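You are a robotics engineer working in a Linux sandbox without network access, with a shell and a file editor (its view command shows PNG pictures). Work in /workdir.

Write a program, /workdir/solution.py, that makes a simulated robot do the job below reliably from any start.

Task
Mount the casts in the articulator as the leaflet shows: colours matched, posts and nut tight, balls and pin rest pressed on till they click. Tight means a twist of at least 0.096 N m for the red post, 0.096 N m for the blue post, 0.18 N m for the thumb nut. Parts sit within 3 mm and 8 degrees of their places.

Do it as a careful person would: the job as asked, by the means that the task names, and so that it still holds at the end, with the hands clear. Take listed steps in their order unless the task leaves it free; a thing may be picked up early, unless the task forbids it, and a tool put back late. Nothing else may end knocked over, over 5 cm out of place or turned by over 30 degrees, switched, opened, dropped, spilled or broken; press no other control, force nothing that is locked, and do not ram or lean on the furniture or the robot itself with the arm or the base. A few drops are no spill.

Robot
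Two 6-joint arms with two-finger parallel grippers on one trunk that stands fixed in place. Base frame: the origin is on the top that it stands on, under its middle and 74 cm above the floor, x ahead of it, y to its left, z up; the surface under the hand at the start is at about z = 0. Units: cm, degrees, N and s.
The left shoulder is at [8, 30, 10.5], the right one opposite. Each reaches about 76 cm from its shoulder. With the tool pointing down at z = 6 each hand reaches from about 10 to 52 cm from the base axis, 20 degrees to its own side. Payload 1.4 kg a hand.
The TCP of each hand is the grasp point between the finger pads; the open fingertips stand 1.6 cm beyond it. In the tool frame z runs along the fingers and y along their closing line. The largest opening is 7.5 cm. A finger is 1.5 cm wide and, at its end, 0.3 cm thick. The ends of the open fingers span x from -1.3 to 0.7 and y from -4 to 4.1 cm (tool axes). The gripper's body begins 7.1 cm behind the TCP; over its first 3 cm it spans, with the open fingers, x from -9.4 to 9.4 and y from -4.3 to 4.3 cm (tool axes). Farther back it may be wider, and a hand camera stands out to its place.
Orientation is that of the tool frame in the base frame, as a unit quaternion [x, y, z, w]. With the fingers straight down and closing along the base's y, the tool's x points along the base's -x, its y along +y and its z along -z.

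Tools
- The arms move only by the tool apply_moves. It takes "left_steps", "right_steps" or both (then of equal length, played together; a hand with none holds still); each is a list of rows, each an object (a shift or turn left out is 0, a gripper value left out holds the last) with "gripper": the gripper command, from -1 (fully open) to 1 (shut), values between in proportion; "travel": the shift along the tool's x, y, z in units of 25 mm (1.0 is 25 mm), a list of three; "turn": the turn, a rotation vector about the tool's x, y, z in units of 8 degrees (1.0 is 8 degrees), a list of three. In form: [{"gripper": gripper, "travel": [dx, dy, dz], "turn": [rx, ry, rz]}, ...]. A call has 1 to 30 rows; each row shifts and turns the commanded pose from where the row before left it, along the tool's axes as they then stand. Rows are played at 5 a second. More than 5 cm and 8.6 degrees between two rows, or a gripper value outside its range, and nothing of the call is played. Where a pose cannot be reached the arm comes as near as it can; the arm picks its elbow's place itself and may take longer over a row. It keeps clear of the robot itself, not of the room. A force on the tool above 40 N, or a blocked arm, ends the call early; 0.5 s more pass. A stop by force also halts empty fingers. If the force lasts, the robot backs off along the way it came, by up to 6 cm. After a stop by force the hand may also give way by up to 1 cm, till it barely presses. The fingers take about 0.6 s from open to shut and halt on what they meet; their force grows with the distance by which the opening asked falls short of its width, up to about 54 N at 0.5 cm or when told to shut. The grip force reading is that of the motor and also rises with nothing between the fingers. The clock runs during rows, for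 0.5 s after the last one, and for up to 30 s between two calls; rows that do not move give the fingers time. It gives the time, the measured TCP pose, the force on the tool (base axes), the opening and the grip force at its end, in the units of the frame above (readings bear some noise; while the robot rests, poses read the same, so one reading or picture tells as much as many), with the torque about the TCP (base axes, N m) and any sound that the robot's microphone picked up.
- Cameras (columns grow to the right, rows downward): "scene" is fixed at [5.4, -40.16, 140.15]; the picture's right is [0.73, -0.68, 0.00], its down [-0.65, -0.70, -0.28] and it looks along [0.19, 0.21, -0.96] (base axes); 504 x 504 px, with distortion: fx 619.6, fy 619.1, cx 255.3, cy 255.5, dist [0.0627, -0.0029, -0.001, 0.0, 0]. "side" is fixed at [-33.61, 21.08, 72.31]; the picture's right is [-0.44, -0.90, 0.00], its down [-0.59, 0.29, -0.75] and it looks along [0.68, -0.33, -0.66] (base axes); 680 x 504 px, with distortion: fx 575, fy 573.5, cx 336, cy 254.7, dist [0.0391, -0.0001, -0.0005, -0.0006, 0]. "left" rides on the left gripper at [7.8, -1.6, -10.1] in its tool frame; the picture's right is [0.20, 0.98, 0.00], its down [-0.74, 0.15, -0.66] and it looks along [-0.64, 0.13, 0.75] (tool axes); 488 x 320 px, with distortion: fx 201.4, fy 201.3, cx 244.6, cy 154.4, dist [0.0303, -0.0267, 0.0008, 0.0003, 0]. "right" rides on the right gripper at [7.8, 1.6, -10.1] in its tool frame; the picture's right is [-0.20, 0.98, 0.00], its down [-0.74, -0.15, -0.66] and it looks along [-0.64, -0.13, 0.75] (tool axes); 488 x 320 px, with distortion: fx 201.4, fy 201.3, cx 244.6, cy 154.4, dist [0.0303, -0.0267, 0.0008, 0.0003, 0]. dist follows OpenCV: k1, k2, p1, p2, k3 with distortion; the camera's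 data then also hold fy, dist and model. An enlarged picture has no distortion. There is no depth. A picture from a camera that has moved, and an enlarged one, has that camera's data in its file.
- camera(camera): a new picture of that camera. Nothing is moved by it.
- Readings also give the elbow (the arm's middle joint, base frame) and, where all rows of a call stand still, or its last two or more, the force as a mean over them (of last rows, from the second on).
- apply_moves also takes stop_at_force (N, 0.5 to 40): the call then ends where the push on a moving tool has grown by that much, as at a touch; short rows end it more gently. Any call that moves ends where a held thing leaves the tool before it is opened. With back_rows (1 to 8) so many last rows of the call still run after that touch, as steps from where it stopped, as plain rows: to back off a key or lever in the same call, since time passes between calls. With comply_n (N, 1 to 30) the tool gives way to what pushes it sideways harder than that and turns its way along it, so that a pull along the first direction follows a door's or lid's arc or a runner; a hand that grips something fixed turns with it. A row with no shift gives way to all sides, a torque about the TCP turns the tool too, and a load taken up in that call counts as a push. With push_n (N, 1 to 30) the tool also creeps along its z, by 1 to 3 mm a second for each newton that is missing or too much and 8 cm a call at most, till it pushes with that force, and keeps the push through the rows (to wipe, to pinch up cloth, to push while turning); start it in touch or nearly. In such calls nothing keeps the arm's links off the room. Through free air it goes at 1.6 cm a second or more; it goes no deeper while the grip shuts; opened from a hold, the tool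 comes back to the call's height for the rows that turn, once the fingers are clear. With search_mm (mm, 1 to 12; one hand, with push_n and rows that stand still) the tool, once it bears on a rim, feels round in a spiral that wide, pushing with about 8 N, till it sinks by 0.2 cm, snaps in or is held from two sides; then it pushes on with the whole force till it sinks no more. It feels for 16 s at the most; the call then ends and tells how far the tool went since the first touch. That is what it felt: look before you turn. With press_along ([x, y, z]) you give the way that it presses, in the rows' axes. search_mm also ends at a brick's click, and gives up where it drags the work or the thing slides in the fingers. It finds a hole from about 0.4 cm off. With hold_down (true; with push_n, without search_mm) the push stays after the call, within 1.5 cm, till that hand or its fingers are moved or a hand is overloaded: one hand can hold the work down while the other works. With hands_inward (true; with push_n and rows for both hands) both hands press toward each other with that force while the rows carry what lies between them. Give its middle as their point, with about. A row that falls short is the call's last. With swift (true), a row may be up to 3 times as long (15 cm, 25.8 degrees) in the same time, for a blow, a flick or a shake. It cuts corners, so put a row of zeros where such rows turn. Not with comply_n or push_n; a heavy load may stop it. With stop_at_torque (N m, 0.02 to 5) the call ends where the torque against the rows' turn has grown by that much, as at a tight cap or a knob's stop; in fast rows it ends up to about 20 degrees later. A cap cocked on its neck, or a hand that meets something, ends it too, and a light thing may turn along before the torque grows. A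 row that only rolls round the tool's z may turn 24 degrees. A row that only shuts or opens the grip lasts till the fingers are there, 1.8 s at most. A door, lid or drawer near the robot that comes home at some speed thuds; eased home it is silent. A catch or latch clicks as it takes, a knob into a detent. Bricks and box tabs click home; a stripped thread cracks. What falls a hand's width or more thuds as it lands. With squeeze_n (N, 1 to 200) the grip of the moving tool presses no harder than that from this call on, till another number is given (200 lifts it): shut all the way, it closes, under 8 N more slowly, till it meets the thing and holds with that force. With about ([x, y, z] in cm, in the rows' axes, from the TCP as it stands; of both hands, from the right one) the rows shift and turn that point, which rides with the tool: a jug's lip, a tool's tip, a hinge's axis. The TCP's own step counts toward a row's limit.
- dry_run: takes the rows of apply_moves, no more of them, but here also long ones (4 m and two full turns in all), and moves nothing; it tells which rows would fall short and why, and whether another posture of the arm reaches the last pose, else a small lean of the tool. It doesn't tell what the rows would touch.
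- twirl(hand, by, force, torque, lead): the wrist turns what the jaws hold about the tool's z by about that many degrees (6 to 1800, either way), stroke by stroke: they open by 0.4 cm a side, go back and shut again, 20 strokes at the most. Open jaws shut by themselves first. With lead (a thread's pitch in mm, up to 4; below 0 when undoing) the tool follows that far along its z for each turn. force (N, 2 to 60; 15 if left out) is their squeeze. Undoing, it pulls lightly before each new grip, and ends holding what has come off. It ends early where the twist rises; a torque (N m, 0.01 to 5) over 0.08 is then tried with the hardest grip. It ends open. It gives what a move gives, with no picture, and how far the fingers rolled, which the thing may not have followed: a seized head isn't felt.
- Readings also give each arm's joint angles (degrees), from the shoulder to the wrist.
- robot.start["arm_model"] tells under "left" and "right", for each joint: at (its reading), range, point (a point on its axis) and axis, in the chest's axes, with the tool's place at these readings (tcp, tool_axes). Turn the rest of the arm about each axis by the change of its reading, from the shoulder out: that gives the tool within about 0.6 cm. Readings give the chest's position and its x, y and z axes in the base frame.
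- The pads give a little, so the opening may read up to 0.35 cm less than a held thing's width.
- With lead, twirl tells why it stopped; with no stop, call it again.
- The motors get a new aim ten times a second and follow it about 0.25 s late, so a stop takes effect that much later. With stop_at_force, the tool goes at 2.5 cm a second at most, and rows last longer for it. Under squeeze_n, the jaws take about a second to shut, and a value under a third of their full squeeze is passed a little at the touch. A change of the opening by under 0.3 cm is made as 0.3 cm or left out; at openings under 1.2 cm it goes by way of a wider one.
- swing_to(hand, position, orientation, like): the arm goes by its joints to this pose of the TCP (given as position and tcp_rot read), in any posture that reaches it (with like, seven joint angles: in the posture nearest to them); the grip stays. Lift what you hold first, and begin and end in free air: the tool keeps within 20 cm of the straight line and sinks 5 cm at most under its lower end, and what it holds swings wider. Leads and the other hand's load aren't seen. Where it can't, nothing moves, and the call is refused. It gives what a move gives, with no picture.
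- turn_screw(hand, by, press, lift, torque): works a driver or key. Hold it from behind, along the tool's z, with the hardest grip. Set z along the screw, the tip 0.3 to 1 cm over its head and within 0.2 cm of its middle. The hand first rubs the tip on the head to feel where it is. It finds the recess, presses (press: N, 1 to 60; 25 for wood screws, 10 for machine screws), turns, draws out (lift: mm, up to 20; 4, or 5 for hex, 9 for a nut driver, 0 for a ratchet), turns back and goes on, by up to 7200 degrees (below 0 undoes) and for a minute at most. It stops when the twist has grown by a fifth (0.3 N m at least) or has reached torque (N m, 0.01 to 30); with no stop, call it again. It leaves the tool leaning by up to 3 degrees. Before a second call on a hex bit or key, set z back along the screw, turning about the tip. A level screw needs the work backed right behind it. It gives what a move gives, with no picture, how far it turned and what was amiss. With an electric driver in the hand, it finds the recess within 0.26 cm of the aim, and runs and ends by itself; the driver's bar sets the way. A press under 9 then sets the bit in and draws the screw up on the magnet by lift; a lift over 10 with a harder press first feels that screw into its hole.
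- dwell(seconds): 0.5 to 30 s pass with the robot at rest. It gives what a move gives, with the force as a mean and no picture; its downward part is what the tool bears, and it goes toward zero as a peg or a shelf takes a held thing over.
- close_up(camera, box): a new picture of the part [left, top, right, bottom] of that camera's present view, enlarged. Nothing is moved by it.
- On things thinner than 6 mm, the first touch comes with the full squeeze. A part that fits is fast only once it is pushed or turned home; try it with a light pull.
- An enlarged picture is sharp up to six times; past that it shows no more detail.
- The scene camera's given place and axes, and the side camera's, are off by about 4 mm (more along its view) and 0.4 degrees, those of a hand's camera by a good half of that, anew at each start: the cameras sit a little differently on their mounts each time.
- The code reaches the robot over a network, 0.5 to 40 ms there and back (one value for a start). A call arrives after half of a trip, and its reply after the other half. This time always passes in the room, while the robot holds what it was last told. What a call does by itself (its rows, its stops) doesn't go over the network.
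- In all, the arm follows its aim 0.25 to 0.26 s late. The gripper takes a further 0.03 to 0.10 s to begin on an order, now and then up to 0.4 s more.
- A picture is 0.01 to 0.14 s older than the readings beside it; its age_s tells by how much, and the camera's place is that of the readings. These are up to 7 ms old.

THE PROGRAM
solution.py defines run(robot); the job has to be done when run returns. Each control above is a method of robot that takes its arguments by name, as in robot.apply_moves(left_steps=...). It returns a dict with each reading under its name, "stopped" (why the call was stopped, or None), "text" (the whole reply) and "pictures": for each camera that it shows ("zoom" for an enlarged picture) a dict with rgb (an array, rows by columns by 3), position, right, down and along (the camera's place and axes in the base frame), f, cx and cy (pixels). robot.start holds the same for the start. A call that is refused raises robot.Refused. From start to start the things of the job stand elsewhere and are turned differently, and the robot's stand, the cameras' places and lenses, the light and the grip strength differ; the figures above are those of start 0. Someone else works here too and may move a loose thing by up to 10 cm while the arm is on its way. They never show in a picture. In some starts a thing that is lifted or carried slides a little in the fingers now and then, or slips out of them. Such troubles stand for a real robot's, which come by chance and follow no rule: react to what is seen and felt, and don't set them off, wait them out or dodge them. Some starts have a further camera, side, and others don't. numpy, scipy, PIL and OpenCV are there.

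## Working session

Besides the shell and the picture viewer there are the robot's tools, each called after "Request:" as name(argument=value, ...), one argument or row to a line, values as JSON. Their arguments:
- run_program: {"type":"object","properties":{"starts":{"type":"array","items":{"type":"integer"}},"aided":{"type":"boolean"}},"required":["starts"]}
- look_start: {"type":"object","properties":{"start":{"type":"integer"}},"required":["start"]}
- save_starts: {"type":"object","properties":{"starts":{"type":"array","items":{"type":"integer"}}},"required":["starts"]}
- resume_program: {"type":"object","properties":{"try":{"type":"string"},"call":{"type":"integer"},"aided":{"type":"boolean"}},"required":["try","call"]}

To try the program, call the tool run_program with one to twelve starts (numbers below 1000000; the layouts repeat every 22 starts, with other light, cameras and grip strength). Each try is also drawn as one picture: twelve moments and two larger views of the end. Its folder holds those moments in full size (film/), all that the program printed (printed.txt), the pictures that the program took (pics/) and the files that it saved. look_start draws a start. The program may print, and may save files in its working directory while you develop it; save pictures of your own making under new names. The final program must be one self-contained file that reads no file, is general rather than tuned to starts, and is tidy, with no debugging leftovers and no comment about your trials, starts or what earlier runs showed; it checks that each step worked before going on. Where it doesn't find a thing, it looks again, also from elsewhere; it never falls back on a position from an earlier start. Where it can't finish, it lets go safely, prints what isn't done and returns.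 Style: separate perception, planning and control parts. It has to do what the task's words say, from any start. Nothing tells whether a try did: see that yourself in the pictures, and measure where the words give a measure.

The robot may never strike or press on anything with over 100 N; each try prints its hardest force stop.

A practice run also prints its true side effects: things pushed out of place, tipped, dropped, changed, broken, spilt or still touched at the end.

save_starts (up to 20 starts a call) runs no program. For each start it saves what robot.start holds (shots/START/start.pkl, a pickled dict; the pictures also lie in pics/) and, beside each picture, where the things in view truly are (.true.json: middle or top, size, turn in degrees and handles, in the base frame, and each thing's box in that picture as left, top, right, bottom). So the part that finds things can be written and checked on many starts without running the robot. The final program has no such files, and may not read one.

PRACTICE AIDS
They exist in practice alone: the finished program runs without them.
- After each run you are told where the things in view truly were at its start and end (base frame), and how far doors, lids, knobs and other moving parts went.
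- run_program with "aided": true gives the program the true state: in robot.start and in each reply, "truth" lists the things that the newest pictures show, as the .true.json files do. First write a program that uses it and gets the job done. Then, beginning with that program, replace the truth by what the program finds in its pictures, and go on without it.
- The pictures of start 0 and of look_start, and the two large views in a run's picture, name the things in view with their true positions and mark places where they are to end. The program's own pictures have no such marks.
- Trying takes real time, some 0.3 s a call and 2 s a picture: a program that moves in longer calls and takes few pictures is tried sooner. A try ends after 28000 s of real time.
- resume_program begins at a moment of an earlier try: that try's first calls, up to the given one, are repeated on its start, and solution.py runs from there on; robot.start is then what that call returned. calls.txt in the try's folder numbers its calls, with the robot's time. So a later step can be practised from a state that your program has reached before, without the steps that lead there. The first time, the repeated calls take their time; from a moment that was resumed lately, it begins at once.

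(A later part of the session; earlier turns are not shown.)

```bash
cd /workdir && cat src/a_geometry.py src/b_shapes.py src/c_vision.py
```

```text
"""Mount the casts in the dental articulator.

The file has five parts: geometry, shapes of the parts, perception, planning and control; the
job at its end puts them together. Lengths are in cm, angles in radians unless a name says
otherwise, and a pose is a 4 x 4 matrix.
"""
import itertools
from dataclasses import dataclass, field

import cv2
import numpy as np
from scipy.spatial.transform import Rotation

# ======================================================================================
# Geometry
# ======================================================================================

DEG = np.pi / 180
X, Y, Z = np.eye(3)


def norm(v):
    return np.linalg.norm(v, axis=-1)


def unit(v):
    return v / (norm(v)[..., None] + 1e-12)


def wrap(angle):
    return (angle + np.pi) % (2 * np.pi) - np.pi


def rot(vector):
    """Rotation matrices of one or many rotation vectors."""
    return Rotation.from_rotvec(vector).as_matrix()


def rotvec(matrix):
    return Rotation.from_matrix(matrix).as_rotvec()


def turn_onto(a, b):
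    """The least rotation that takes direction a onto direction b."""
    axis = np.cross(a, b)
    return rot(unit(axis) * np.arctan2(norm(axis), a @ b))


def pose(position=(0, 0, 0), rotation=np.eye(3)):
    position, rotation = np.asarray(position, float), np.asarray(rotation, float)
    out = np.zeros(np.broadcast_shapes(position.shape[:-1], rotation.shape[:-2]) + (4, 4))
    out[..., :3, :3], out[..., :3, 3], out[..., 3, 3] = rotation, position, 1
    return out


def flat_pose(x, y, yaw=0.0, z=0.0):
    return pose((x, y, z), rot(yaw * Z))


def yaw_of(T):
    return np.arctan2(T[1, 0] - T[0, 1], T[0, 0] + T[1, 1])


def inverse(T):
    back = np.swapaxes(T[..., :3, :3], -1, -2)
    return pose(-(back @ T[..., :3, 3:])[..., 0], back)


def carry(T, points):
    """Points (n x 3) given in the frame T, in T's parent frame; T may be a stack of poses."""
    return points @ np.swapaxes(T[..., :3, :3], -1, -2) + T[..., None, :3, 3]


def point(T, p):
    return T[..., :3, :3] @ np.asarray(p, float) + T[..., :3, 3]


def shifted(T, shift):
    """T moved by a shift given in its parent frame."""
    return pose(T[..., :3, 3] + shift, T[..., :3, :3])


def turned(T, rotation, centre):
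    """T turned about a point of its parent frame."""
    return pose(centre - rotation @ centre, rotation) @ T


def nudge(step):
    """The pose of a small step: three shifts, then a rotation vector."""
    return pose(step[..., :3], rot(step[..., 3:]))


def step_of(T):
    return np.concatenate([T[..., :3, 3], rotvec(T[..., :3, :3])], -1)


def adjoint(T):
    """The matrix that expresses a small step of the frame T in T's parent frame."""
    out = np.zeros((6, 6))
    out[:3, :3] = out[3:, 3:] = T[:3, :3]
    out[:3, 3:] = np.cross(T[:3, 3], T[:3, :3].T).T
    return out


def between(A, B, fractions):
    """Poses along the straight way from A to B."""
    f = np.asarray(fractions, float)[:, None]
    spin = rotvec(A[:3, :3].T @ B[:3, :3])
    return pose(A[:3, 3] + f * (B[:3, 3] - A[:3, 3]), A[:3, :3] @ rot(f * spin))


def gap(A, B):
    """Distance and angle between two poses."""
    return norm(A[:3, 3] - B[:3, 3]), norm(rotvec(A[:3, :3].T @ B[:3, :3]))
# ======================================================================================
# Shapes of the parts
# ======================================================================================

EDGE_SPACING = 0.12
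ROUND = 40


def circle(radius, x=0.0, y=0.0):
    a = np.arange(ROUND) * 2 * np.pi / ROUND
    return np.c_[x + radius * np.cos(a), y + radius * np.sin(a)]


def rectangle(x0, x1, y0, y1, radius=0.0):
    if not radius:
        return np.array([(x1, y1), (x0, y1), (x0, y0), (x1, y0)], float)
    centres = rectangle(x0 + radius, x1 - radius, y0 + radius, y1 - radius)
    return np.array([c + radius * np.array([np.cos(a), np.sin(a)])
                     for k, c in enumerate(centres) for a in (k + np.arange(4) / 3) * np.pi / 2])


def mirrored(*right_half):
    """An outline from its right half, listed from the front to the back."""
    return np.array(list(right_half) + [(-x, y) for x, y in right_half[::-1] if x], float)


def inset(outline, by):
    along = unit(np.roll(outline, -1, 0) - outline)
    inward = np.c_[-along[:, 1], along[:, 0]]
    before = np.roll(inward, 1, 0)
    return outline + by * (inward + before) / (1 + (inward * before).sum(1))[:, None]


def level(outline, z):
    return np.c_[outline, np.full(len(outline), z)]


@dataclass
class Solid:
    """A convex solid through rings of points; one that isn't drawn only hides what is behind it."""
    rings: np.ndarray
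    colour: str
    drawn: bool = True

    def __post_init__(self):
        low, high = self.rings[:-1], self.rings[1:]
        self.sides = unit(np.cross(np.roll(low, -1, 1) - high, np.roll(high, -1, 1) - low))
        self.ends = unit(np.array([np.cross(r - r.mean(0), np.roll(r, -1, 0) - r.mean(0)).sum(0) * s
                                   for r, s in ((self.rings[0], -1), (self.rings[-1], 1))]))
        every = 2 if self.rings.shape[1] == ROUND else 1
        self.normals = np.vstack([self.sides[:, ::every].reshape(-1, 3), self.ends])
        on_faces = np.vstack([low[:, ::every].reshape(-1, 3), self.rings[[0, -1], 0]])
        self.offsets = (self.normals * on_faces).sum(1)
        self.corners = self.rings.reshape(-1, 3)
        self.centre = (self.corners.min(0) + self.corners.max(0)) / 2
        self.radius = norm(self.corners - self.centre).max()

    def edges(self):
        """Each edge's two ends and the normals of its two faces."""
        count = self.rings.shape[1]
        faces = np.concatenate([np.tile(self.ends[0], (1, count, 1)), self.sides, np.tile(self.ends[1], (1, count, 1))])
        around = self.rings, np.roll(self.rings, -1, 1), faces[:-1], faces[1:]
        upward = self.rings[:-1], self.rings[1:], np.roll(self.sides, 1, 1), self.sides
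        return [np.vstack([a.reshape(-1, 3), b.reshape(-1, 3)]) for a, b in zip(around, upward)]

    def contains(self, points):
        return (points @ self.normals.T - self.offsets).max(1) < 0

    def blocks(self, eye, points):
        """Which of the points this solid hides from the eye."""
        rays = points - eye
        near = np.flatnonzero(norm(np.cross(unit(rays), self.centre - eye)) < self.radius)
        speed = rays[near] @ self.normals.T
        reached = (self.offsets - self.normals @ eye) / np.where(np.abs(speed) < 1e-9, 1e-9, speed)
        enter = np.where(speed < 0, reached, 0).max(1, initial=0)
        leave = np.where(speed < 0, 1, reached).min(1, initial=1)
        out = np.zeros(len(points), bool)
        out[near] = enter < leave
        return out


def prism(outline, z0, z1, colour, top=0.0, bottom=0.0, drawn=True):
    """An upright prism; top and bottom are the sizes of its chamfers."""
    rings = [level(inset(outline, bottom), z0)] if bottom else []
    rings += [level(outline, z0 + bottom), level(outline, z1 - top)]
    rings += [level(inset(outline, top), z1)] if top else []
    return Solid(np.array(rings), colour, drawn)


@dataclass
class Mark:
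    """A flat mark or the mouth of a hole, on a face that looks up (1) or down (-1)."""
    outline: np.ndarray
    z: float
    colour: str
    facing: int = 1


def along_edges(a, b):
    """Evenly spaced points on edges: their edge, place, direction and share of its length."""
    counts = np.maximum(np.round(norm(b - a) / EDGE_SPACING), 1).astype(int)
    edge = np.repeat(np.arange(len(a)), counts)
    fraction = (np.concatenate([np.arange(n) for n in counts]) + 0.5) / counts[edge]
    return edge, a[edge] + fraction[:, None] * (b - a)[edge], unit(b - a)[edge], (norm(b - a) / counts)[edge]


class Shape:
    """What a thing looks like: convex solids, flat marks and at most one ball (centre, radius)."""

    def __init__(self, solids, marks=(), ball=None):
        self.solids, self.marks, self.ball = list(solids), list(marks), ball
        rows = [self._solid_edges(s) for s in self.solids if s.drawn] + [self._mark_edges(m) for m in self.marks]
        self.points, self.tangents, self.first, self.second, self.lengths, self.sharp, self.hollow = (
            np.concatenate(column) for column in zip(*rows))
        if ball:
            centre, radius = ball
            rings = [level(circle(radius * np.cos(a)), centre[2] + radius * np.sin(a)) for a in np.linspace(-1.3, 1.3, 7)]
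            self.solids.append(Solid(np.array(rings), "grey", drawn=False))
        self.corners = np.vstack([s.corners for s in self.solids])
        self.centre = (self.corners.min(0) + self.corners.max(0)) / 2
        self.radius = norm(self.corners - self.centre).max()

    def _solid_edges(self, solid):
        a, b, first, second = solid.edges()
        edge, points, tangents, lengths = along_edges(a, b)
        first, second = first[edge], second[edge]
        sharp = (first * second).sum(1) < np.cos(33 * DEG)

        def buried(offset):
            return np.any([s.contains(points + 0.015 * offset) for s in self.solids if s.drawn and s is not solid]
                          + [np.zeros(len(points), bool)], 0)

        off_first, off_second = buried(first - second / 2), buried(second - first / 2)
        hollow = buried(first + second)
        keep = np.where(hollow, off_first ^ off_second, ~(off_first | off_second))
        first, second = (np.where((hollow & off)[:, None], -n, n) for off, n in ((off_first, first), (off_second, second)))
        return [v[keep] for v in (points, tangents, first, second, lengths, sharp, hollow)]

    @staticmethod
    def _mark_edges(mark):
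        ring = level(mark.outline, mark.z)
        _, points, tangents, lengths = along_edges(ring, np.roll(ring, -1, 0))
        normals, yes = np.tile(mark.facing * Z, (len(points), 1)), np.ones(len(points), bool)
        return points, tangents, normals, normals, lengths, yes, ~yes

    def outline(self, eye):
        """The edge points that face an eye: place, direction, length, a way off the surface, rim or not."""
        sight = unit(eye - self.points)
        a, b = (sight * self.first).sum(1), (sight * self.second).sum(1)
        rim = ((a > 0) != (b > 0)) & ~self.hollow
        use = rim | (self.sharp & (np.minimum(a, b) > 0.08))
        rows = [self.points[use], self.tangents[use], self.lengths[use], unit(self.first + self.second)[use], rim[use]]
        if self.ball:
            centre, radius = self.ball
            back = radius ** 2 / norm(eye - centre)
            frame = turn_onto(Z, unit(eye - centre))
            ring = level(circle(np.sqrt(radius ** 2 - back ** 2)), back) @ frame.T
            extra = [centre + ring, unit(np.cross(frame[:, 2], ring)), np.full(ROUND, 2 * np.pi * radius / ROUND),
                     unit(ring), np.ones(ROUND, bool)]
            rows = [np.concatenate(pair) for pair in zip(rows, extra)]
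        return rows
# ======================================================================================
# Perception: fitting shapes to pictures
# ======================================================================================


class Picture:
    """A picture without distortion, and the pose that the robot gives for its camera."""

    def __init__(self, data):
        self.rgb = np.ascontiguousarray(data["rgb"], np.float32)
        self.size = np.array(self.rgb.shape[1::-1])
        self.focal, self.centre = data["f"], np.array([data["cx"], data["cy"]]) - 0.5
        self.read_pose = camera_pose(data)
        self._gradients = {}

    def project(self, points):
        return self.focal * points[..., :2] / np.maximum(points[..., 2:], 0.5) + self.centre

    def inside(self, pixels, border=3):
        return ((pixels > border) & (pixels < self.size - 1 - border)).all(-1)

    def gradients(self, blur):
        """The colour gradients along columns and rows, and the brightness, at one blur."""
        if blur not in self._gradients:
            soft = cv2.GaussianBlur(self.rgb, (0, 0), blur)
            slopes = [cv2.Sobel(soft, cv2.CV_32F, dx, 1 - dx, scale=1 / 8) for dx in (1, 0)]
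            self._gradients[blur] = *slopes, cv2.GaussianBlur(self.rgb.mean(2), (0, 0), 2 * blur) + 25
        return self._gradients[blur]


def camera_pose(data):
    return pose(data["position"], rot(rotvec(np.array([data["right"], data["down"], data["along"]]).T)))


def sample(image, pixels):
    grid = np.ascontiguousarray(pixels, np.float32).reshape(pixels.shape[0], -1, 2)
    return cv2.remap(image, grid, None, cv2.INTER_LINEAR, borderMode=cv2.BORDER_REPLICATE).reshape(
        pixels.shape[:-1] + image.shape[2:])


@dataclass
class Outline:
    """The edge points of a shape that a picture should show."""
    points: np.ndarray
    pixels: np.ndarray
    normals: np.ndarray
    weights: np.ndarray
    rim: np.ndarray


def visible_outline(picture, shape, T, others=()):
    """The outline of a shape at pose T in the camera's frame; others (shape, pose) may hide it."""
    eye = inverse(T)[:3, 3]
    points, tangents, lengths, outward, rim = shape.outline(eye)
    placed = carry(T, points)
    pixels = picture.project(placed)
    shown = np.flatnonzero(picture.inside(pixels) & (placed[:, 2] > 2))
    for other, P in [(shape, T), *others]:
        probes = carry(inverse(P) @ T, points[shown] + 0.04 * outward[shown])
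        its_eye, free = inverse(P)[:3, 3], np.ones(len(shown), bool)
        if (norm(np.cross(unit(probes - its_eye), other.centre - its_eye)) < other.radius).any():
            for solid in other.solids:
                free &= ~solid.blocks(its_eye, probes)
        shown = shown[free]
    along = (picture.project(placed[shown] + 0.01 * tangents[shown] @ T[:3, :3].T) - pixels[shown]) / 0.01
    normals = unit(along)[:, ::-1] * (1, -1)
    return Outline(points[shown], pixels[shown], normals, lengths[shown] * norm(along), rim[shown])


def edge_candidates(picture, outline, reach, blur, count=4):
    """The strongest edges near each outline point: their offsets along its normal, and strengths."""
    gx, gy, brightness = picture.gradients(blur)
    step = max(0.5, blur / 2)
    offsets = np.arange(-np.ceil(reach / step) - 1, np.ceil(reach / step) + 2) * step
    n = outline.normals[:, None]
    t = n[..., ::-1] * (1, -1)
    places = outline.pixels[:, None] + offsets[:, None] * n
    dx, dy = (sum(sample(g, places + s * t) for s in (-1.5, 0, 1.5)) / 3 for g in (gx, gy))
    across, along = (norm(dx * v[..., :1] + dy * v[..., 1:]) for v in (n, t))
    left, middle, right = across[:, :-2], across[:, 1:-1], across[:, 2:]
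    peak = (middle > left) & (middle >= right) & picture.inside(places[:, 1:-1], 1)
    contrast = np.maximum(across - 1.5 * along, 0)[:, 1:-1] * blur / sample(brightness, places[:, 1:-1])
    strength = np.where(peak, contrast ** 2 / (contrast ** 2 + 0.04 ** 2), 0)
    exact = offsets[1:-1] + step * np.clip((right - left) / (2 * (2 * middle - left - right) + 1e-9), -0.5, 0.5)
    best = np.argsort(-strength * np.exp(-0.5 * (exact / reach) ** 2), 1)[:, :count]
    return np.take_along_axis(exact, best, 1), np.take_along_axis(strength, best, 1)


def edge_terms(picture, outline, candidates, T, spread):
    """For pose T: each point's way to its edge, how that changes with a step of T, and its trust."""
    offsets, strengths = candidates
    placed = carry(T, outline.points)
    misses = offsets - ((picture.project(placed) - outline.pixels) * outline.normals).sum(1)[:, None]
    likely = strengths * np.exp(-0.5 * (misses / spread) ** 2)
    total = likely.sum(1)
    n = outline.normals
    pull = picture.focal / placed[:, 2:] * np.c_[n, -(n * placed[:, :2]).sum(1) / placed[:, 2]] @ T[:3, :3]
    return (likely * misses).sum(1) / (total + 1e-9), np.c_[pull, np.cross(outline.points, pull)], total / (total + 0.25)


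def best_shift(picture, outlines, spread):
    """The shift in the picture that lays outlines best on its edges; spread is its covariance."""
    pixels, normals, weights = (np.concatenate([getattr(o, k) for o in outlines]) for k in ("pixels", "normals", "weights"))
    gx, gy, brightness = picture.gradients(1.5)
    doubled = np.stack([(gx * gx - gy * gy).sum(2), 2 * (gx * gy).sum(2)], -1)
    doubled /= (norm(doubled) + (0.03 * brightness) ** 2)[..., None]
    reach = int(np.clip(3.5 * np.sqrt(spread.diagonal().max()), 4, 160))
    field_ = cv2.GaussianBlur(doubled.astype(np.float32), (0, 0), np.clip(reach / 25, 1, 3))
    stamp = np.zeros_like(field_)
    columns, rows = np.round(pixels).astype(int).T
    np.add.at(stamp, (rows, columns), weights[:, None] * np.c_[normals[:, 0] ** 2 - normals[:, 1] ** 2, 2 * normals.prod(1)])
    score = cv2.matchTemplate(cv2.copyMakeBorder(field_, *[reach] * 4, cv2.BORDER_CONSTANT), stamp, cv2.TM_CCORR)
    shifts = np.stack(np.meshgrid(*[np.arange(-reach, reach + 1.0)] * 2), -1)
    unlikely = (shifts @ np.linalg.inv(spread + 4 * np.eye(2)) * shifts).sum(-1)
    return shifts.reshape(-1, 2)[(score / score.max() - 0.02 * unlikely).argmax()]


@dataclass
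class Fit:
    """A shape's pose in the camera's frame, and what the picture alone says about a step from it."""
    pose: np.ndarray
    information: np.ndarray
    gradient: np.ndarray
    match: float
    length: float


def fit_shapes(picture, shapes, poses, covariance, others=(), search=True):
    """Fit shapes whose expected poses in the camera's frame have this joint covariance."""
    count = len(shapes)
    steps = np.zeros((count, 6))

    def placed():
        return [T @ nudge(s) for T, s in zip(poses, steps)]

    def outlines():
        now = list(zip(shapes, placed()))
        return [visible_outline(picture, *now[k], now[:k] + now[k + 1:] + list(others)) for k in range(count)]

    def settle(information, gradient):
        pulled = gradient + information @ steps.ravel()
        steps[:] = (covariance @ np.linalg.solve(np.eye(6 * count) + information @ covariance, pulled)).reshape(-1, 6)

    def evidence(seen, found, spread):
        information, gradient, terms = np.zeros((6 * count, 6 * count)), np.zeros(6 * count), []
        for k, (outline, candidates, T) in enumerate(zip(seen, found, placed())):
            terms.append(None)
            if candidates is not None:
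                miss, slope, trust = terms[k] = edge_terms(picture, outline, candidates, T, spread)
                weighted = slope.T * trust * outline.weights / (25 * spread ** 2)
                information[6 * k:6 * k + 6, 6 * k:6 * k + 6] = weighted @ slope
                gradient[6 * k:6 * k + 6] = weighted @ miss
        return information, gradient, terms

    seen = outlines()
    scale = picture.focal / np.mean([point(T, s.centre)[2] for s, T in zip(shapes, poses)])
    lead = int(np.argmax([o.weights.sum() for o in seen]))
    if search and len(seen[lead].points) > 5:
        middle = Outline(np.tile(seen[lead].points.mean(0), (2, 1)), np.zeros((2, 2)), np.eye(2), np.ones(2), None)
        slope = np.zeros((2, 6 * count))
        slope[:, 6 * lead:6 * lead + 6] = edge_terms(picture, middle, (np.zeros((2, 1)),) * 2, poses[lead], 1)[1]
        shift = best_shift(picture, [seen[lead]], slope @ covariance @ slope.T)
        settle(slope.T @ slope, slope.T @ shift)
    fine = float(np.clip(0.025 * scale, 0.7, 1.2))
    for spread in (np.array([0.16, 0.09, 0.05, 0]) * scale).clip(fine):
        seen = outlines()
        blur = 1.0 if spread < 3.5 else 1.5
        found = [edge_candidates(picture, o, 3 * spread, blur) if len(o.points) else None for o in seen]
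        for _ in range(5):
            settle(*evidence(seen, found, spread)[:2])
    information, gradient, terms = evidence(seen, found, fine)
    fits = []
    for k, (outline, T) in enumerate(zip(seen, placed())):
        weights = outline.weights * np.where(outline.rim, 1, 0.5)
        match = float(terms[k][2] @ weights / weights.sum() / 0.8) if terms[k] else 0.0
        block = np.s_[6 * k:6 * k + 6]
        fits.append(Fit(T, information[block, block], gradient[block], match, outline.weights.sum() / scale))
    return fits
```

```bash
cd /workdir && cat src/d_kinematics.py src/e_room.py dev/dims.py dev/dims.json
```

```text
# ======================================================================================
# Planning: the arms' kinematics and room
# ======================================================================================

JOINTS = [0, 1, 3, 4, 5, 6]
DOWN = np.diag([-1.0, 1.0, -1.0])
FULL_OPENING = 7.5


def angle_about(axis, a, b):
    """The turn about an axis that takes direction a towards direction b."""
    return np.arctan2(np.cross(a, b) @ axis, (a * b).sum(-1) - (a @ axis) * (b @ axis))


class Chain:
    """One arm as the robot describes it: six turning joints, the middle three parallel."""

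    def __init__(self, model, chest):
        self.rest = np.array(model["at"])[JOINTS] * DEG
        self.limits = np.array(model["range"])[JOINTS] * DEG
        self.points = np.array(model["point"])[JOINTS] + chest
        self.axes = unit(np.array(model["axis"])[JOINTS])
        self.tool = pose(np.array(model["tcp"]) + chest, rot(rotvec(np.array(model["tool_axes"]).T)))
        self.wrist = self.points[5] + self.axes[5] * ((self.points[4] - self.points[5]) @ self.axes[5])
        self.foot = self.points[0] * (1, 1, 0)

    def links(self, q):
        """How each link has moved from the rest posture: six poses for each posture."""
        out, T = [], np.eye(4)
        for j in range(6):
            R = rot((q[..., j, None] - self.rest[j]) * self.axes[j])
            T = T @ pose(self.points[j] - R @ self.points[j], R)
            out.append(T)
        return out

    def forward(self, q):
        return self.links(q)[5] @ self.tool

    def solve(self, T):
        """Joint angles (elbow up) for tool poses, and how far they stay inside their range."""
        single = T.ndim == 2
        G = T.reshape(-1, 4, 4) @ inverse(self.tool)
        (a1, a2, a3, a4, a5, a6), (p1, p2, p3, p4) = self.axes, self.points[:4]
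        ahead = np.cross(a2, Z)
        wrist = point(G, self.wrist) - p1
        side = np.arcsin(np.clip((self.wrist - p1) @ a2 / (norm(wrist[:, :2]) + 1e-9), -1, 1))
        t1 = angle_about(a1, ahead, wrist) - side * a1[2]
        back = rot(-t1[:, None] * a1)
        R = back @ G[:, :3, :3]
        roll_axis = R @ a6
        lean = np.cross(a5, a6) @ a2
        t5 = np.sign(lean) * (np.arcsin(np.clip(roll_axis @ a2, -1, 1)) - np.arcsin(a6 @ a2))
        R5 = rot(t5[:, None] * a5)
        pitch = angle_about(a2, R5 @ a6, roll_axis)
        R4 = rot(pitch[:, None] * a2)
        t6 = angle_about(a6, a5, np.swapaxes(R4 @ R5, 1, 2) @ R @ a5)
        reach = (back @ wrist[..., None])[..., 0] + p1 - R4 @ (self.wrist - p4) - p2
        upper, fore = (v - np.multiply.outer(v @ a2, a2) for v in (p3 - p2, p4 - p3))
        span = norm(reach - np.outer(reach @ a2, a2))
        cosine = (span ** 2 - upper @ upper - fore @ fore) / (2 * norm(upper) * norm(fore))
        bend = np.arccos(np.clip(cosine, -1, 1)) - angle_about(a2, upper, fore)
        t2 = angle_about(a2, upper + rot(bend[:, None] * a2) @ fore, reach)
        turns = np.stack([t1, t2, bend * (a3 @ a2), (pitch - t2 - bend) * (a4 @ a2), t5, t6], -1)
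        q = wrap(turns + self.rest)
        slack = np.minimum(q - self.limits[:, 0], self.limits[:, 1] - q).min(-1)
        slack = np.where(np.abs(cosine) < 1, slack, -np.abs(cosine))
        return (q[0], slack[0]) if single else (q, slack)
def _finger_balls():
    """Balls (x, y outward from the pad, z, radius) that fill one finger, in tool axes."""
    balls = []
    for z, left, thick in ((1.45, -1.0, 0.3), (1.0, -1.4, 0.42), (0.5, -1.85, 0.56), (0.0, -2.3, 0.7),
                           (-0.7, -3.0, 0.95), (-1.5, -3.9, 1.25), (-2.4, -5.2, 1.7), (-3.4, -7.0, 2.2),
                           (-4.7, -9.4, 2.4)):
        r = thick / 2
        count = int(min(5, np.ceil((0.55 - left) / (2.2 * r)) + 1))
        balls += [(x, r, z, r) for x in np.linspace(left + r, 0.55 - r, count)]
    return np.array(balls)


FINGER_BALLS = _finger_balls()


def hand_balls(opening, camera_side):
    """Balls (x, y, z, radius) that fill the hand with its camera, in tool axes."""
    fingers = [(FINGER_BALLS + (0, opening / 2, 0, 0)) * (1, side, 1, 1) for side in (1, -1)]
    body = [(x, y, -6.7, 1.5) for x in (-8.0, -5.6, -3.2, -0.7) for y in (-3.0, -1.0, 1.0, 3.0)]
    body += [(-4.56, 0, z, 3.4) for z in (-10.0, -13.0, -16.0)] + [(-8.0, 0, -9.7, 2.2)]
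    body += [(x, camera_side * (x + 2) / 6.5, -11.7, 0.9) for x in (0.0, 2.0, 4.0, 6.0)]
    body += [(8.6, camera_side * 1.75, -11.0, 1.9)]
    return np.vstack(fingers + [body])


def link_balls(chain):
    """Balls that fill the arm's links at the rest posture: (link, balls) pairs."""
    _, shoulder, elbow, pitch, yaw, _ = chain.points
    upward = unit(np.cross(pitch - elbow, chain.axes[1]))
    knee = elbow + 4.5 * upward + 4 * unit(pitch - elbow)

    def row(a, b, count, radius):
        return np.c_[np.linspace(a, b, count), np.full(count, radius)]

    return [(1, row(shoulder + 0.3 * (elbow - shoulder), elbow, 5, 4.6)),
            (2, row(knee, pitch, 7, 4.3)),
            (3, row((pitch + yaw) / 2, yaw, 2, 4.3)),
            (4, row(chain.wrist, chain.wrist, 1, 3.8))]


class Room:
    """The table top and upright boxes with rounded corners that an arm has to keep clear of."""

    def __init__(self, boxes):
        self.names = [b[0] for b in boxes]
        self.frames = inverse(np.array([b[1] for b in boxes])).astype(np.float32)
        self.centres = np.array([b[1][:3, 3] for b in boxes])
        self.halves = np.array([b[2] for b in boxes], np.float32)
        self.rounding = np.array([b[3] for b in boxes], np.float32)
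        self.sizes = norm(self.halves)

    def clearance(self, balls, table=0.0):
        """The least free space, up to 5 cm, around each set of balls (n x m x 4)."""
        centres, radii = balls[..., :3].astype(np.float32), balls[..., 3].astype(np.float32)
        least = np.minimum((centres[..., 2] - radii).min(-1) + table, 5.0)
        low, high = (centres - radii[..., None]).min(1), (centres + radii[..., None]).max(1)
        away = norm(np.maximum(np.maximum(low[:, None] - self.centres, self.centres - high[:, None]), 0))
        for k, near in enumerate((away - self.sizes < 5.0).T):
            if not near.any():
                continue
            over = np.abs(centres[near] @ self.frames[k, :3, :3].T + self.frames[k, :3, 3]) - self.halves[k]
            dx, dy = over[..., 0] + self.rounding[k], over[..., 1] + self.rounding[k]
            flat = np.hypot(np.maximum(dx, 0), np.maximum(dy, 0)) + np.minimum(np.maximum(dx, dy), 0)
            flat -= self.rounding[k]
            tall = over[..., 2]
            distance = np.hypot(np.maximum(flat, 0), np.maximum(tall, 0)) + np.minimum(np.maximum(flat, tall), 0)
            least[near] = np.minimum(least[near], (distance - radii[near]).min(-1))
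        return least


JOINT_WEIGHTS = np.array([40.0, 40.0, 35.0, 25.0, 20.0, 14.0])


def joint_way(a, b, step=1.5):
    count = int(np.ceil(norm((b - a) * JOINT_WEIGHTS) / step)) + 1
    return np.linspace(a, b, max(count, 2))


def find_route(start, goal, clearance, draw, margin):
    """Postures that lead from start to goal and keep a margin, except close to their ends."""
    ends = np.array([start, goal])
    at_ends = np.minimum(clearance(ends) - 0.15, margin)

    def free(a, b):
        way = joint_way(a, b)
        away = norm((way[:, None] - ends) * JOINT_WEIGHTS)
        needed = np.minimum((at_ends + 0.1 * away).min(1), margin)
        return all((clearance(way[s]) >= needed[s]).all() for s in (np.s_[len(way) // 2 % 4::4], np.s_[:]))

    if free(start, goal):
        return [start, goal]
    random = np.random.default_rng(0)
    trees = [([start], [None]), ([goal], [None])]

    def grow(tree, aim, longest):
        nodes, parents = tree
        distances = norm((np.array(nodes) - aim) * JOINT_WEIGHTS)
        k = int(distances.argmin())
        new = nodes[k] + (aim - nodes[k]) * min(1, longest / (distances[k] + 1e-9))
        if not free(nodes[k], new):
            return None
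        nodes.append(new)
        parents.append(k)
        return new

    def branch(tree):
        k, out = len(tree[0]) - 1, []
        while k is not None:
            out.append(tree[0][k])
            k = tree[1][k]
        return out

    for turn, aim in enumerate(draw(random)):
        new = grow(trees[turn % 2], aim, random.uniform(6, 30))
        if new is not None and grow(trees[1 - turn % 2], new, np.inf) is not None:
            route = branch(trees[0])[::-1] + branch(trees[1])[1:]
            break
    else:
        return None
    for _ in range(2):
        dense = [route[0]] + [q for a, b in zip(route, route[1:]) for q in joint_way(a, b, 8)[1:]]
        route, k = [dense[0]], 0
        while k < len(dense) - 1:
            k = next((j for j in range(len(dense) - 1, k + 1, -1) if free(dense[k], dense[j])), k + 1)
            route.append(dense[k])
        route = route[::-1]
    return route
D=dict(
 base=dict(h=1.2,ch=.1,bw=7.4,by0=4.0,by1=7.4,br=.7,tw=3.2,ty0=-8.9,ty1=4.5,tr=1.1,sx=5.5,sy=5.7,sr=.3,sh=2.7,sc=.06,disc=1.3,py=-6.8,pr=.5,ph=1.9,pc=.12,kb=1.3,kf=.85,ky1=1.0,ky0=-.85,kh=.6,kc=.15),
 beam=dict(l=6.8,w=1.1,r=.45,h=1.0,ch=.06,hx=5.5,hr=.55),
 post=dict(r=.9,h=6.8,ch=.05,pr=.42,top=8.8,pc=.12),
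 ball=dict(r=.9,h=1.4,ch=.08,br=.65,bz=1.95,hr=.55),
 rest=dict(r=1.5,h=1.2,ch=.05,dr=.5),
 nut=dict(r=1.4,h=1.6,ch=.05,hr=.42),
 green=dict(r=2.8,h=1.0,ch=.05,kb=1.3,kf=.85,ky1=1.0,ky0=-.85,kh=.6,kc=.15,tw=.4,ty1=-1.75,ty0=-2.45),
 orange=dict(r=2.8,h=1.0,ch=.05,sr=.3,sh=3.0,sc=.06,tw=.4,ty1=-1.75,ty0=-2.45),
 lower=dict(x0=1.35,y0=-3.3,x1=2.8,y1=-1.6,x2=3.35,y2=1.4,x3=2.65,y3=2.4,h1=1.1,h2=2.2,ch=.08,i=.1),
 upper=dict(x0=1.35,y0=-3.3,x1=2.8,y1=-1.6,x2=3.35,y2=1.4,x3=2.65,y3=2.4,h0=1.5,h1=2.6,h2=3.7,ch=.08,i=.1,kb=1.3,kf=.85,ky1=1.0,ky0=-.85,kh=.6,kc=.15),
 wax=dict(y0=-2.9,x1=1.55,y1=-2.55,x2=2.8,y2=-1.3,x3=3.3,y3=1.15,x4=2.95,y4=1.5,y5=2.35,h=1.05,rim=.25),
 arm=dict(bh=1.5,bz=.5,w=1.2,y0=-5.7,y1=4.5,h=1.0,z0=0.,by0=4.5,by1=6.9,bx=4.2,cx0=4.2,cx1=6.8,cy0=4.4,cy1=7.0,chh=1.6,cr=.2,ry=-6.8,rr=1.1,rh=1.6,hr=.42,rhr=.4),
 pin=dict(r=.25,hr=.7,hz=9.9,top=11.6,ch=.08),
 board=dict(l=7.5,w=2.4,h=.8,tx=5.1,tr=1.1,th=4.2,hr=.45),
)
def key(d,z,c): return prism(mirrored((d['kf'],d['ky0']),(d['kb'],d['ky1'])),z,z+d['kh'],c,top=d['kc'])
def tri(d): return Mark(mirrored((0,d['ty0']),(d['tw'],d['ty1'])),d['h'],'white')
def cast(d): return mirrored(*[(d[f'x{i}'],d[f'y{i}']) for i in range(4)])
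def make(n,d=None,colour='red'):
    d=d or D[n]
    if n=='base':
        return Shape([prism(rectangle(-d['bw'],d['bw'],d['by0'],d['by1'],d['br']),.3,d['h'],'grey',d['ch'],.1),
          prism(rectangle(-d['tw'],d['tw'],d['ty0'],d['ty1'],d['tr']),.3,d['h'],'grey',d['ch'],.1),key(d,d['h'],'grey'),
          prism(circle(d['pr'],0,d['py']),d['h'],d['ph'],'grey',d['pc'])]+[prism(circle(d['sr'],s*d['sx'],d['sy']),d['h'],d['sh'],'grey',d['sc']) for s in(-1,1)],
          [Mark(circle(d['disc'],s*d['sx'],d['sy']),d['h'],c) for s,c in((-1,'red'),(1,'blue'))])
    if n=='beam': return Shape([prism(rectangle(-d['l'],d['l'],-d['w'],d['w'],d['r']),0,d['h'],'grey',d['ch'])],[Mark(circle(d['hr'],s*d['hx']),d['h'],'black') for s in(-1,1)])
    if n=='post': return Shape([prism(circle(d['r']),0,d['h'],colour,d['ch']),prism(circle(d['pr']),d['h'],d['top'],'grey',d['pc'])])
    if n=='ball': return Shape([prism(circle(d['r']),0,d['h'],colour,d['ch'],d['ch'])],[Mark(circle(d['hr']),0,colour,-1)],(np.array([0,0,d['bz']]),d['br']))
    if n=='rest': return Shape([prism(circle(d['r']),0,d['h'],'white',d['ch'])],[Mark(circle(d['dr']),d['h'],'grey')])
    if n=='nut': return Shape([prism(circle(d['r']),0,d['h'],'black',d['ch'])],[Mark(circle(d['hr']),d['h'],'black')])
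    if n=='green': return Shape([prism(circle(d['r']),0,d['h'],'green',d['ch']),key(d,d['h'],'green')],[tri(d)])
    if n=='orange': return Shape([prism(circle(d['r']),0,d['h'],'orange',d['ch']),prism(circle(d['sr']),d['h'],d['sh'],'grey',d['sc'])],[tri(d)])
    if n=='lower':
        return Shape([prism(inset(cast(d),d['i']),0,d['h1'],'white'),prism(cast(d),d['h1'],d['h2'],'yellow',d['ch']),prism(TEETH,d['h2']-.01,3.75,'yellow',drawn=False)])
    if n=='upper':
        return Shape([prism(TEETH,-.05,d['h0']+.01,'slate',drawn=False),prism(cast(d),d['h0'],d['h1'],'slate'),prism(inset(cast(d),d['i']),d['h1'],d['h2'],'white',d['ch']),key(d,d['h2'],'white')])
    if n=='wax':
        o=mirrored((0,d['y0']),*[(d[f'x{i}'],d[f'y{i}']) for i in range(1,5)],(0,d['y5']))
        return Shape([prism(o,0,d['h'],'pink')],[Mark(inset(o,d['rim']),d['h'],'pink')])
    if n=='arm':
        return Shape([prism(rectangle(-d['w'],d['w'],d['y0'],d['by0']),d['z0'],d['h'],'grey'),prism(rectangle(-d['cx0'],d['cx0'],d['by0'],d['by1']),d['bz'],d['bh'],'grey'),
           prism(circle(d['rr'],0,d['ry']),0,d['rh'],'grey')]+[prism(rectangle(*sorted((s*d['cx0'],s*d['cx1'])),d['cy0'],d['cy1'],d['cr']),0,d['chh'],'black') for s in(-1,1)],
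           [Mark(circle(d['hr']),d['h'],'black'),Mark(circle(d['rhr'],0,d['ry']),d['rh'],'black')])
    if n=='pin': return Shape([prism(circle(d['r']),0,d['hz'],'grey'),prism(circle(d['hr']),d['hz'],d['top'],'grey',d['ch'])])
    if n=='board': return Shape([prism(rectangle(-d['l'],d['l'],-d['w'],d['w']),0,d['h'],'white'),prism(circle(d['tr'],d['tx']),d['h'],d['th'],'white')],[Mark(circle(d['hr'],d['tx']),d['th'],'grey')])
TEETH=mirrored((.8,-2.1),(2.0,-1.2),(2.7,.2),(3.1,1.7),(2.8,2.2))
NAMES={'articulator base':'base','cross beam':'beam','green mounting plate':'green','lower cast':'lower','wax bite':'wax','upper cast':'upper','orange mounting plate':'orange','upper arm':'arm','incisal pin':'pin','red post':'post','blue post':'post','red hinge ball':'ball','blue hinge ball':'ball','pin rest':'rest','thumb nut':'nut','parts board':'board'}
def truth_pose(t,shape):
    R=rot(t['yaw']*DEG*Z)
    if t['tilt']>45: R=R@rot(90*DEG*Y)
    return pose(np.array(t['centre'])-R@shape.centre,R)
{"base": {"h": 1.5, "ch": 0.1, "bw": 7.4, "by0": 4.1, "by1": 7.5, "br": 0.8, "tw": 3.2, "ty0": -8.8, "ty1": 4.4, "tr": 1.2, "sx": 5.5, "sy": 5.8, "sr": 0.3, "sh": 2.7, "sc": 0.08, "disc": 1.3, "py": -6.8, "pr": 0.5, "ph": 2.2, "pc": 0.12, "kb": 1.35, "kf": 0.85, "ky1": 0.9, "ky0": -0.9, "kh": 0.6, "kc": 0.12}, "beam": {"l": 6.8491274504888455, "w": 1.1188393742465397, "r": 0.5479760422926283, "h": 0.9369540748375391, "ch": 0.05, "hx": 5.5, "hr": 0.5083451046144357}, "post": {"r": 0.8908726365643654, "h": 6.795244388490796, "ch": 0.05, "pr": 0.4393241998985849, "top": 8.8, "pc": 0.12205891070752412}, "ball": {"r": 0.9, "h": 1.3074513527681557, "ch": 0.06, "br": 0.6937923857991269, "bz": 1.8882389030549027, "hr": 0.5669043164120267}, "rest": {"r": 1.5, "h": 1.1373813229436411, "ch": 0.05, "dr":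 0.4987666633698242}, "nut": {"r": 1.4, "h": 1.4939925214652403, "ch": 0.04, "hr": 0.4094795764974368}, "green": {"r": 2.8, "h": 1.0, "ch": 0.05, "kb": 1.3611364788721803, "kf": 0.8554167672859612, "ky1": 0.8995877499274411, "ky0": -0.9124983528811792, "kh": 0.6101744152889295, "kc": 0.12403074036665672, "tw": 0.41624526926367206, "ty1": -1.7906337024679404, "ty0": -2.51955596047018}, "orange": {"r": 2.8, "h": 1.0, "ch": 0.05, "sr": 0.28761924543261996, "sh": 3.0002953638024445, "sc": 0.08, "tw": 0.41589333986109783, "ty1": -1.7888182176939593, "ty0": -2.5255168684989657}, "lower": {"x0": 1.2667678859089013, "y0": -2.804061510044924, "x1": 2.6428637558790826, "y1": -1.192908774302292, "x2": 3.319655117017705, "y2": 1.7457432641751383, "x3": 2.6354085677471795, "y3": 2.7733551637553773, "h1": 1.2023409314177007, "h2": 2.3, "ch": 0.05, "i": 0.08374552725293331}, "upper": {"x0": 1.2744997439693277, "y0": -2.7719002283160643, "x1": 2.629029663297179, "y1": -1.1856346369355892, "x2": 3.319655117017705, "y2": 1.7923499337860784, "x3": 2.6343121141460695, "y3": 2.7733551637553773, "h0": 1.3032141885376658, "h1": 2.613475362559927, "h2": 3.7, "ch": 0.05, "i": 0.01874545337808675, "kb": 1.35, "kf": 0.85, "ky1": 0.9, "ky0": -0.9, "kh": 0.6, "kc": 0.12}, "wax": {"y0": -2.7387447436231134, "x1": 1.450312097306963, "y1": -2.36646148001592, "x2": 2.698284248452378, "y2": -1.1381147559773535, "x3": 3.3, "y3": 1.047281049759329, "x4": 3.039971485562974, "y4": 1.5473109940372647, "y5": 2.35, "h": 0.9668078031048241, "rim": 0.24217411074205136}, "arm": {"bh": 1.1804108743524346, "bz": 0.3506070067632922, "w": 1.1906974814118254, "y0": -5.768852964425679, "y1": 4.5, "h": 1.1817992979713876, "z0": 0.36491637089144335, "by0": 4.603568056659974, "by1": 6.954551961669076, "bx": 4.2, "cx0": 4.2312072208918865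, "cx1": 6.8, "cy0": 4.514361418689143, "cy1": 7.059984298589462, "chh": 1.6, "cr": 0.2506034237534023, "ry": -6.8, "rr": 1.0761504006816598, "rh": 1.579543778265505, "hr": 0.34907741695100497, "rhr": 0.33818404752111497}, "pin": {"r": 0.30256581891807893, "hr": 0.7264519135421206, "hz": 9.998581161446124, "top": 11.6, "ch": 0.01}, "board": {"l": 7.5, "w": 2.3803915488774594, "h": 0.8452729991525034, "tx": 5.1934382882571235, "tr": 1.0944077190301689, "th": 4.2526588845886035, "hr": 0.4600637099000893}}
```

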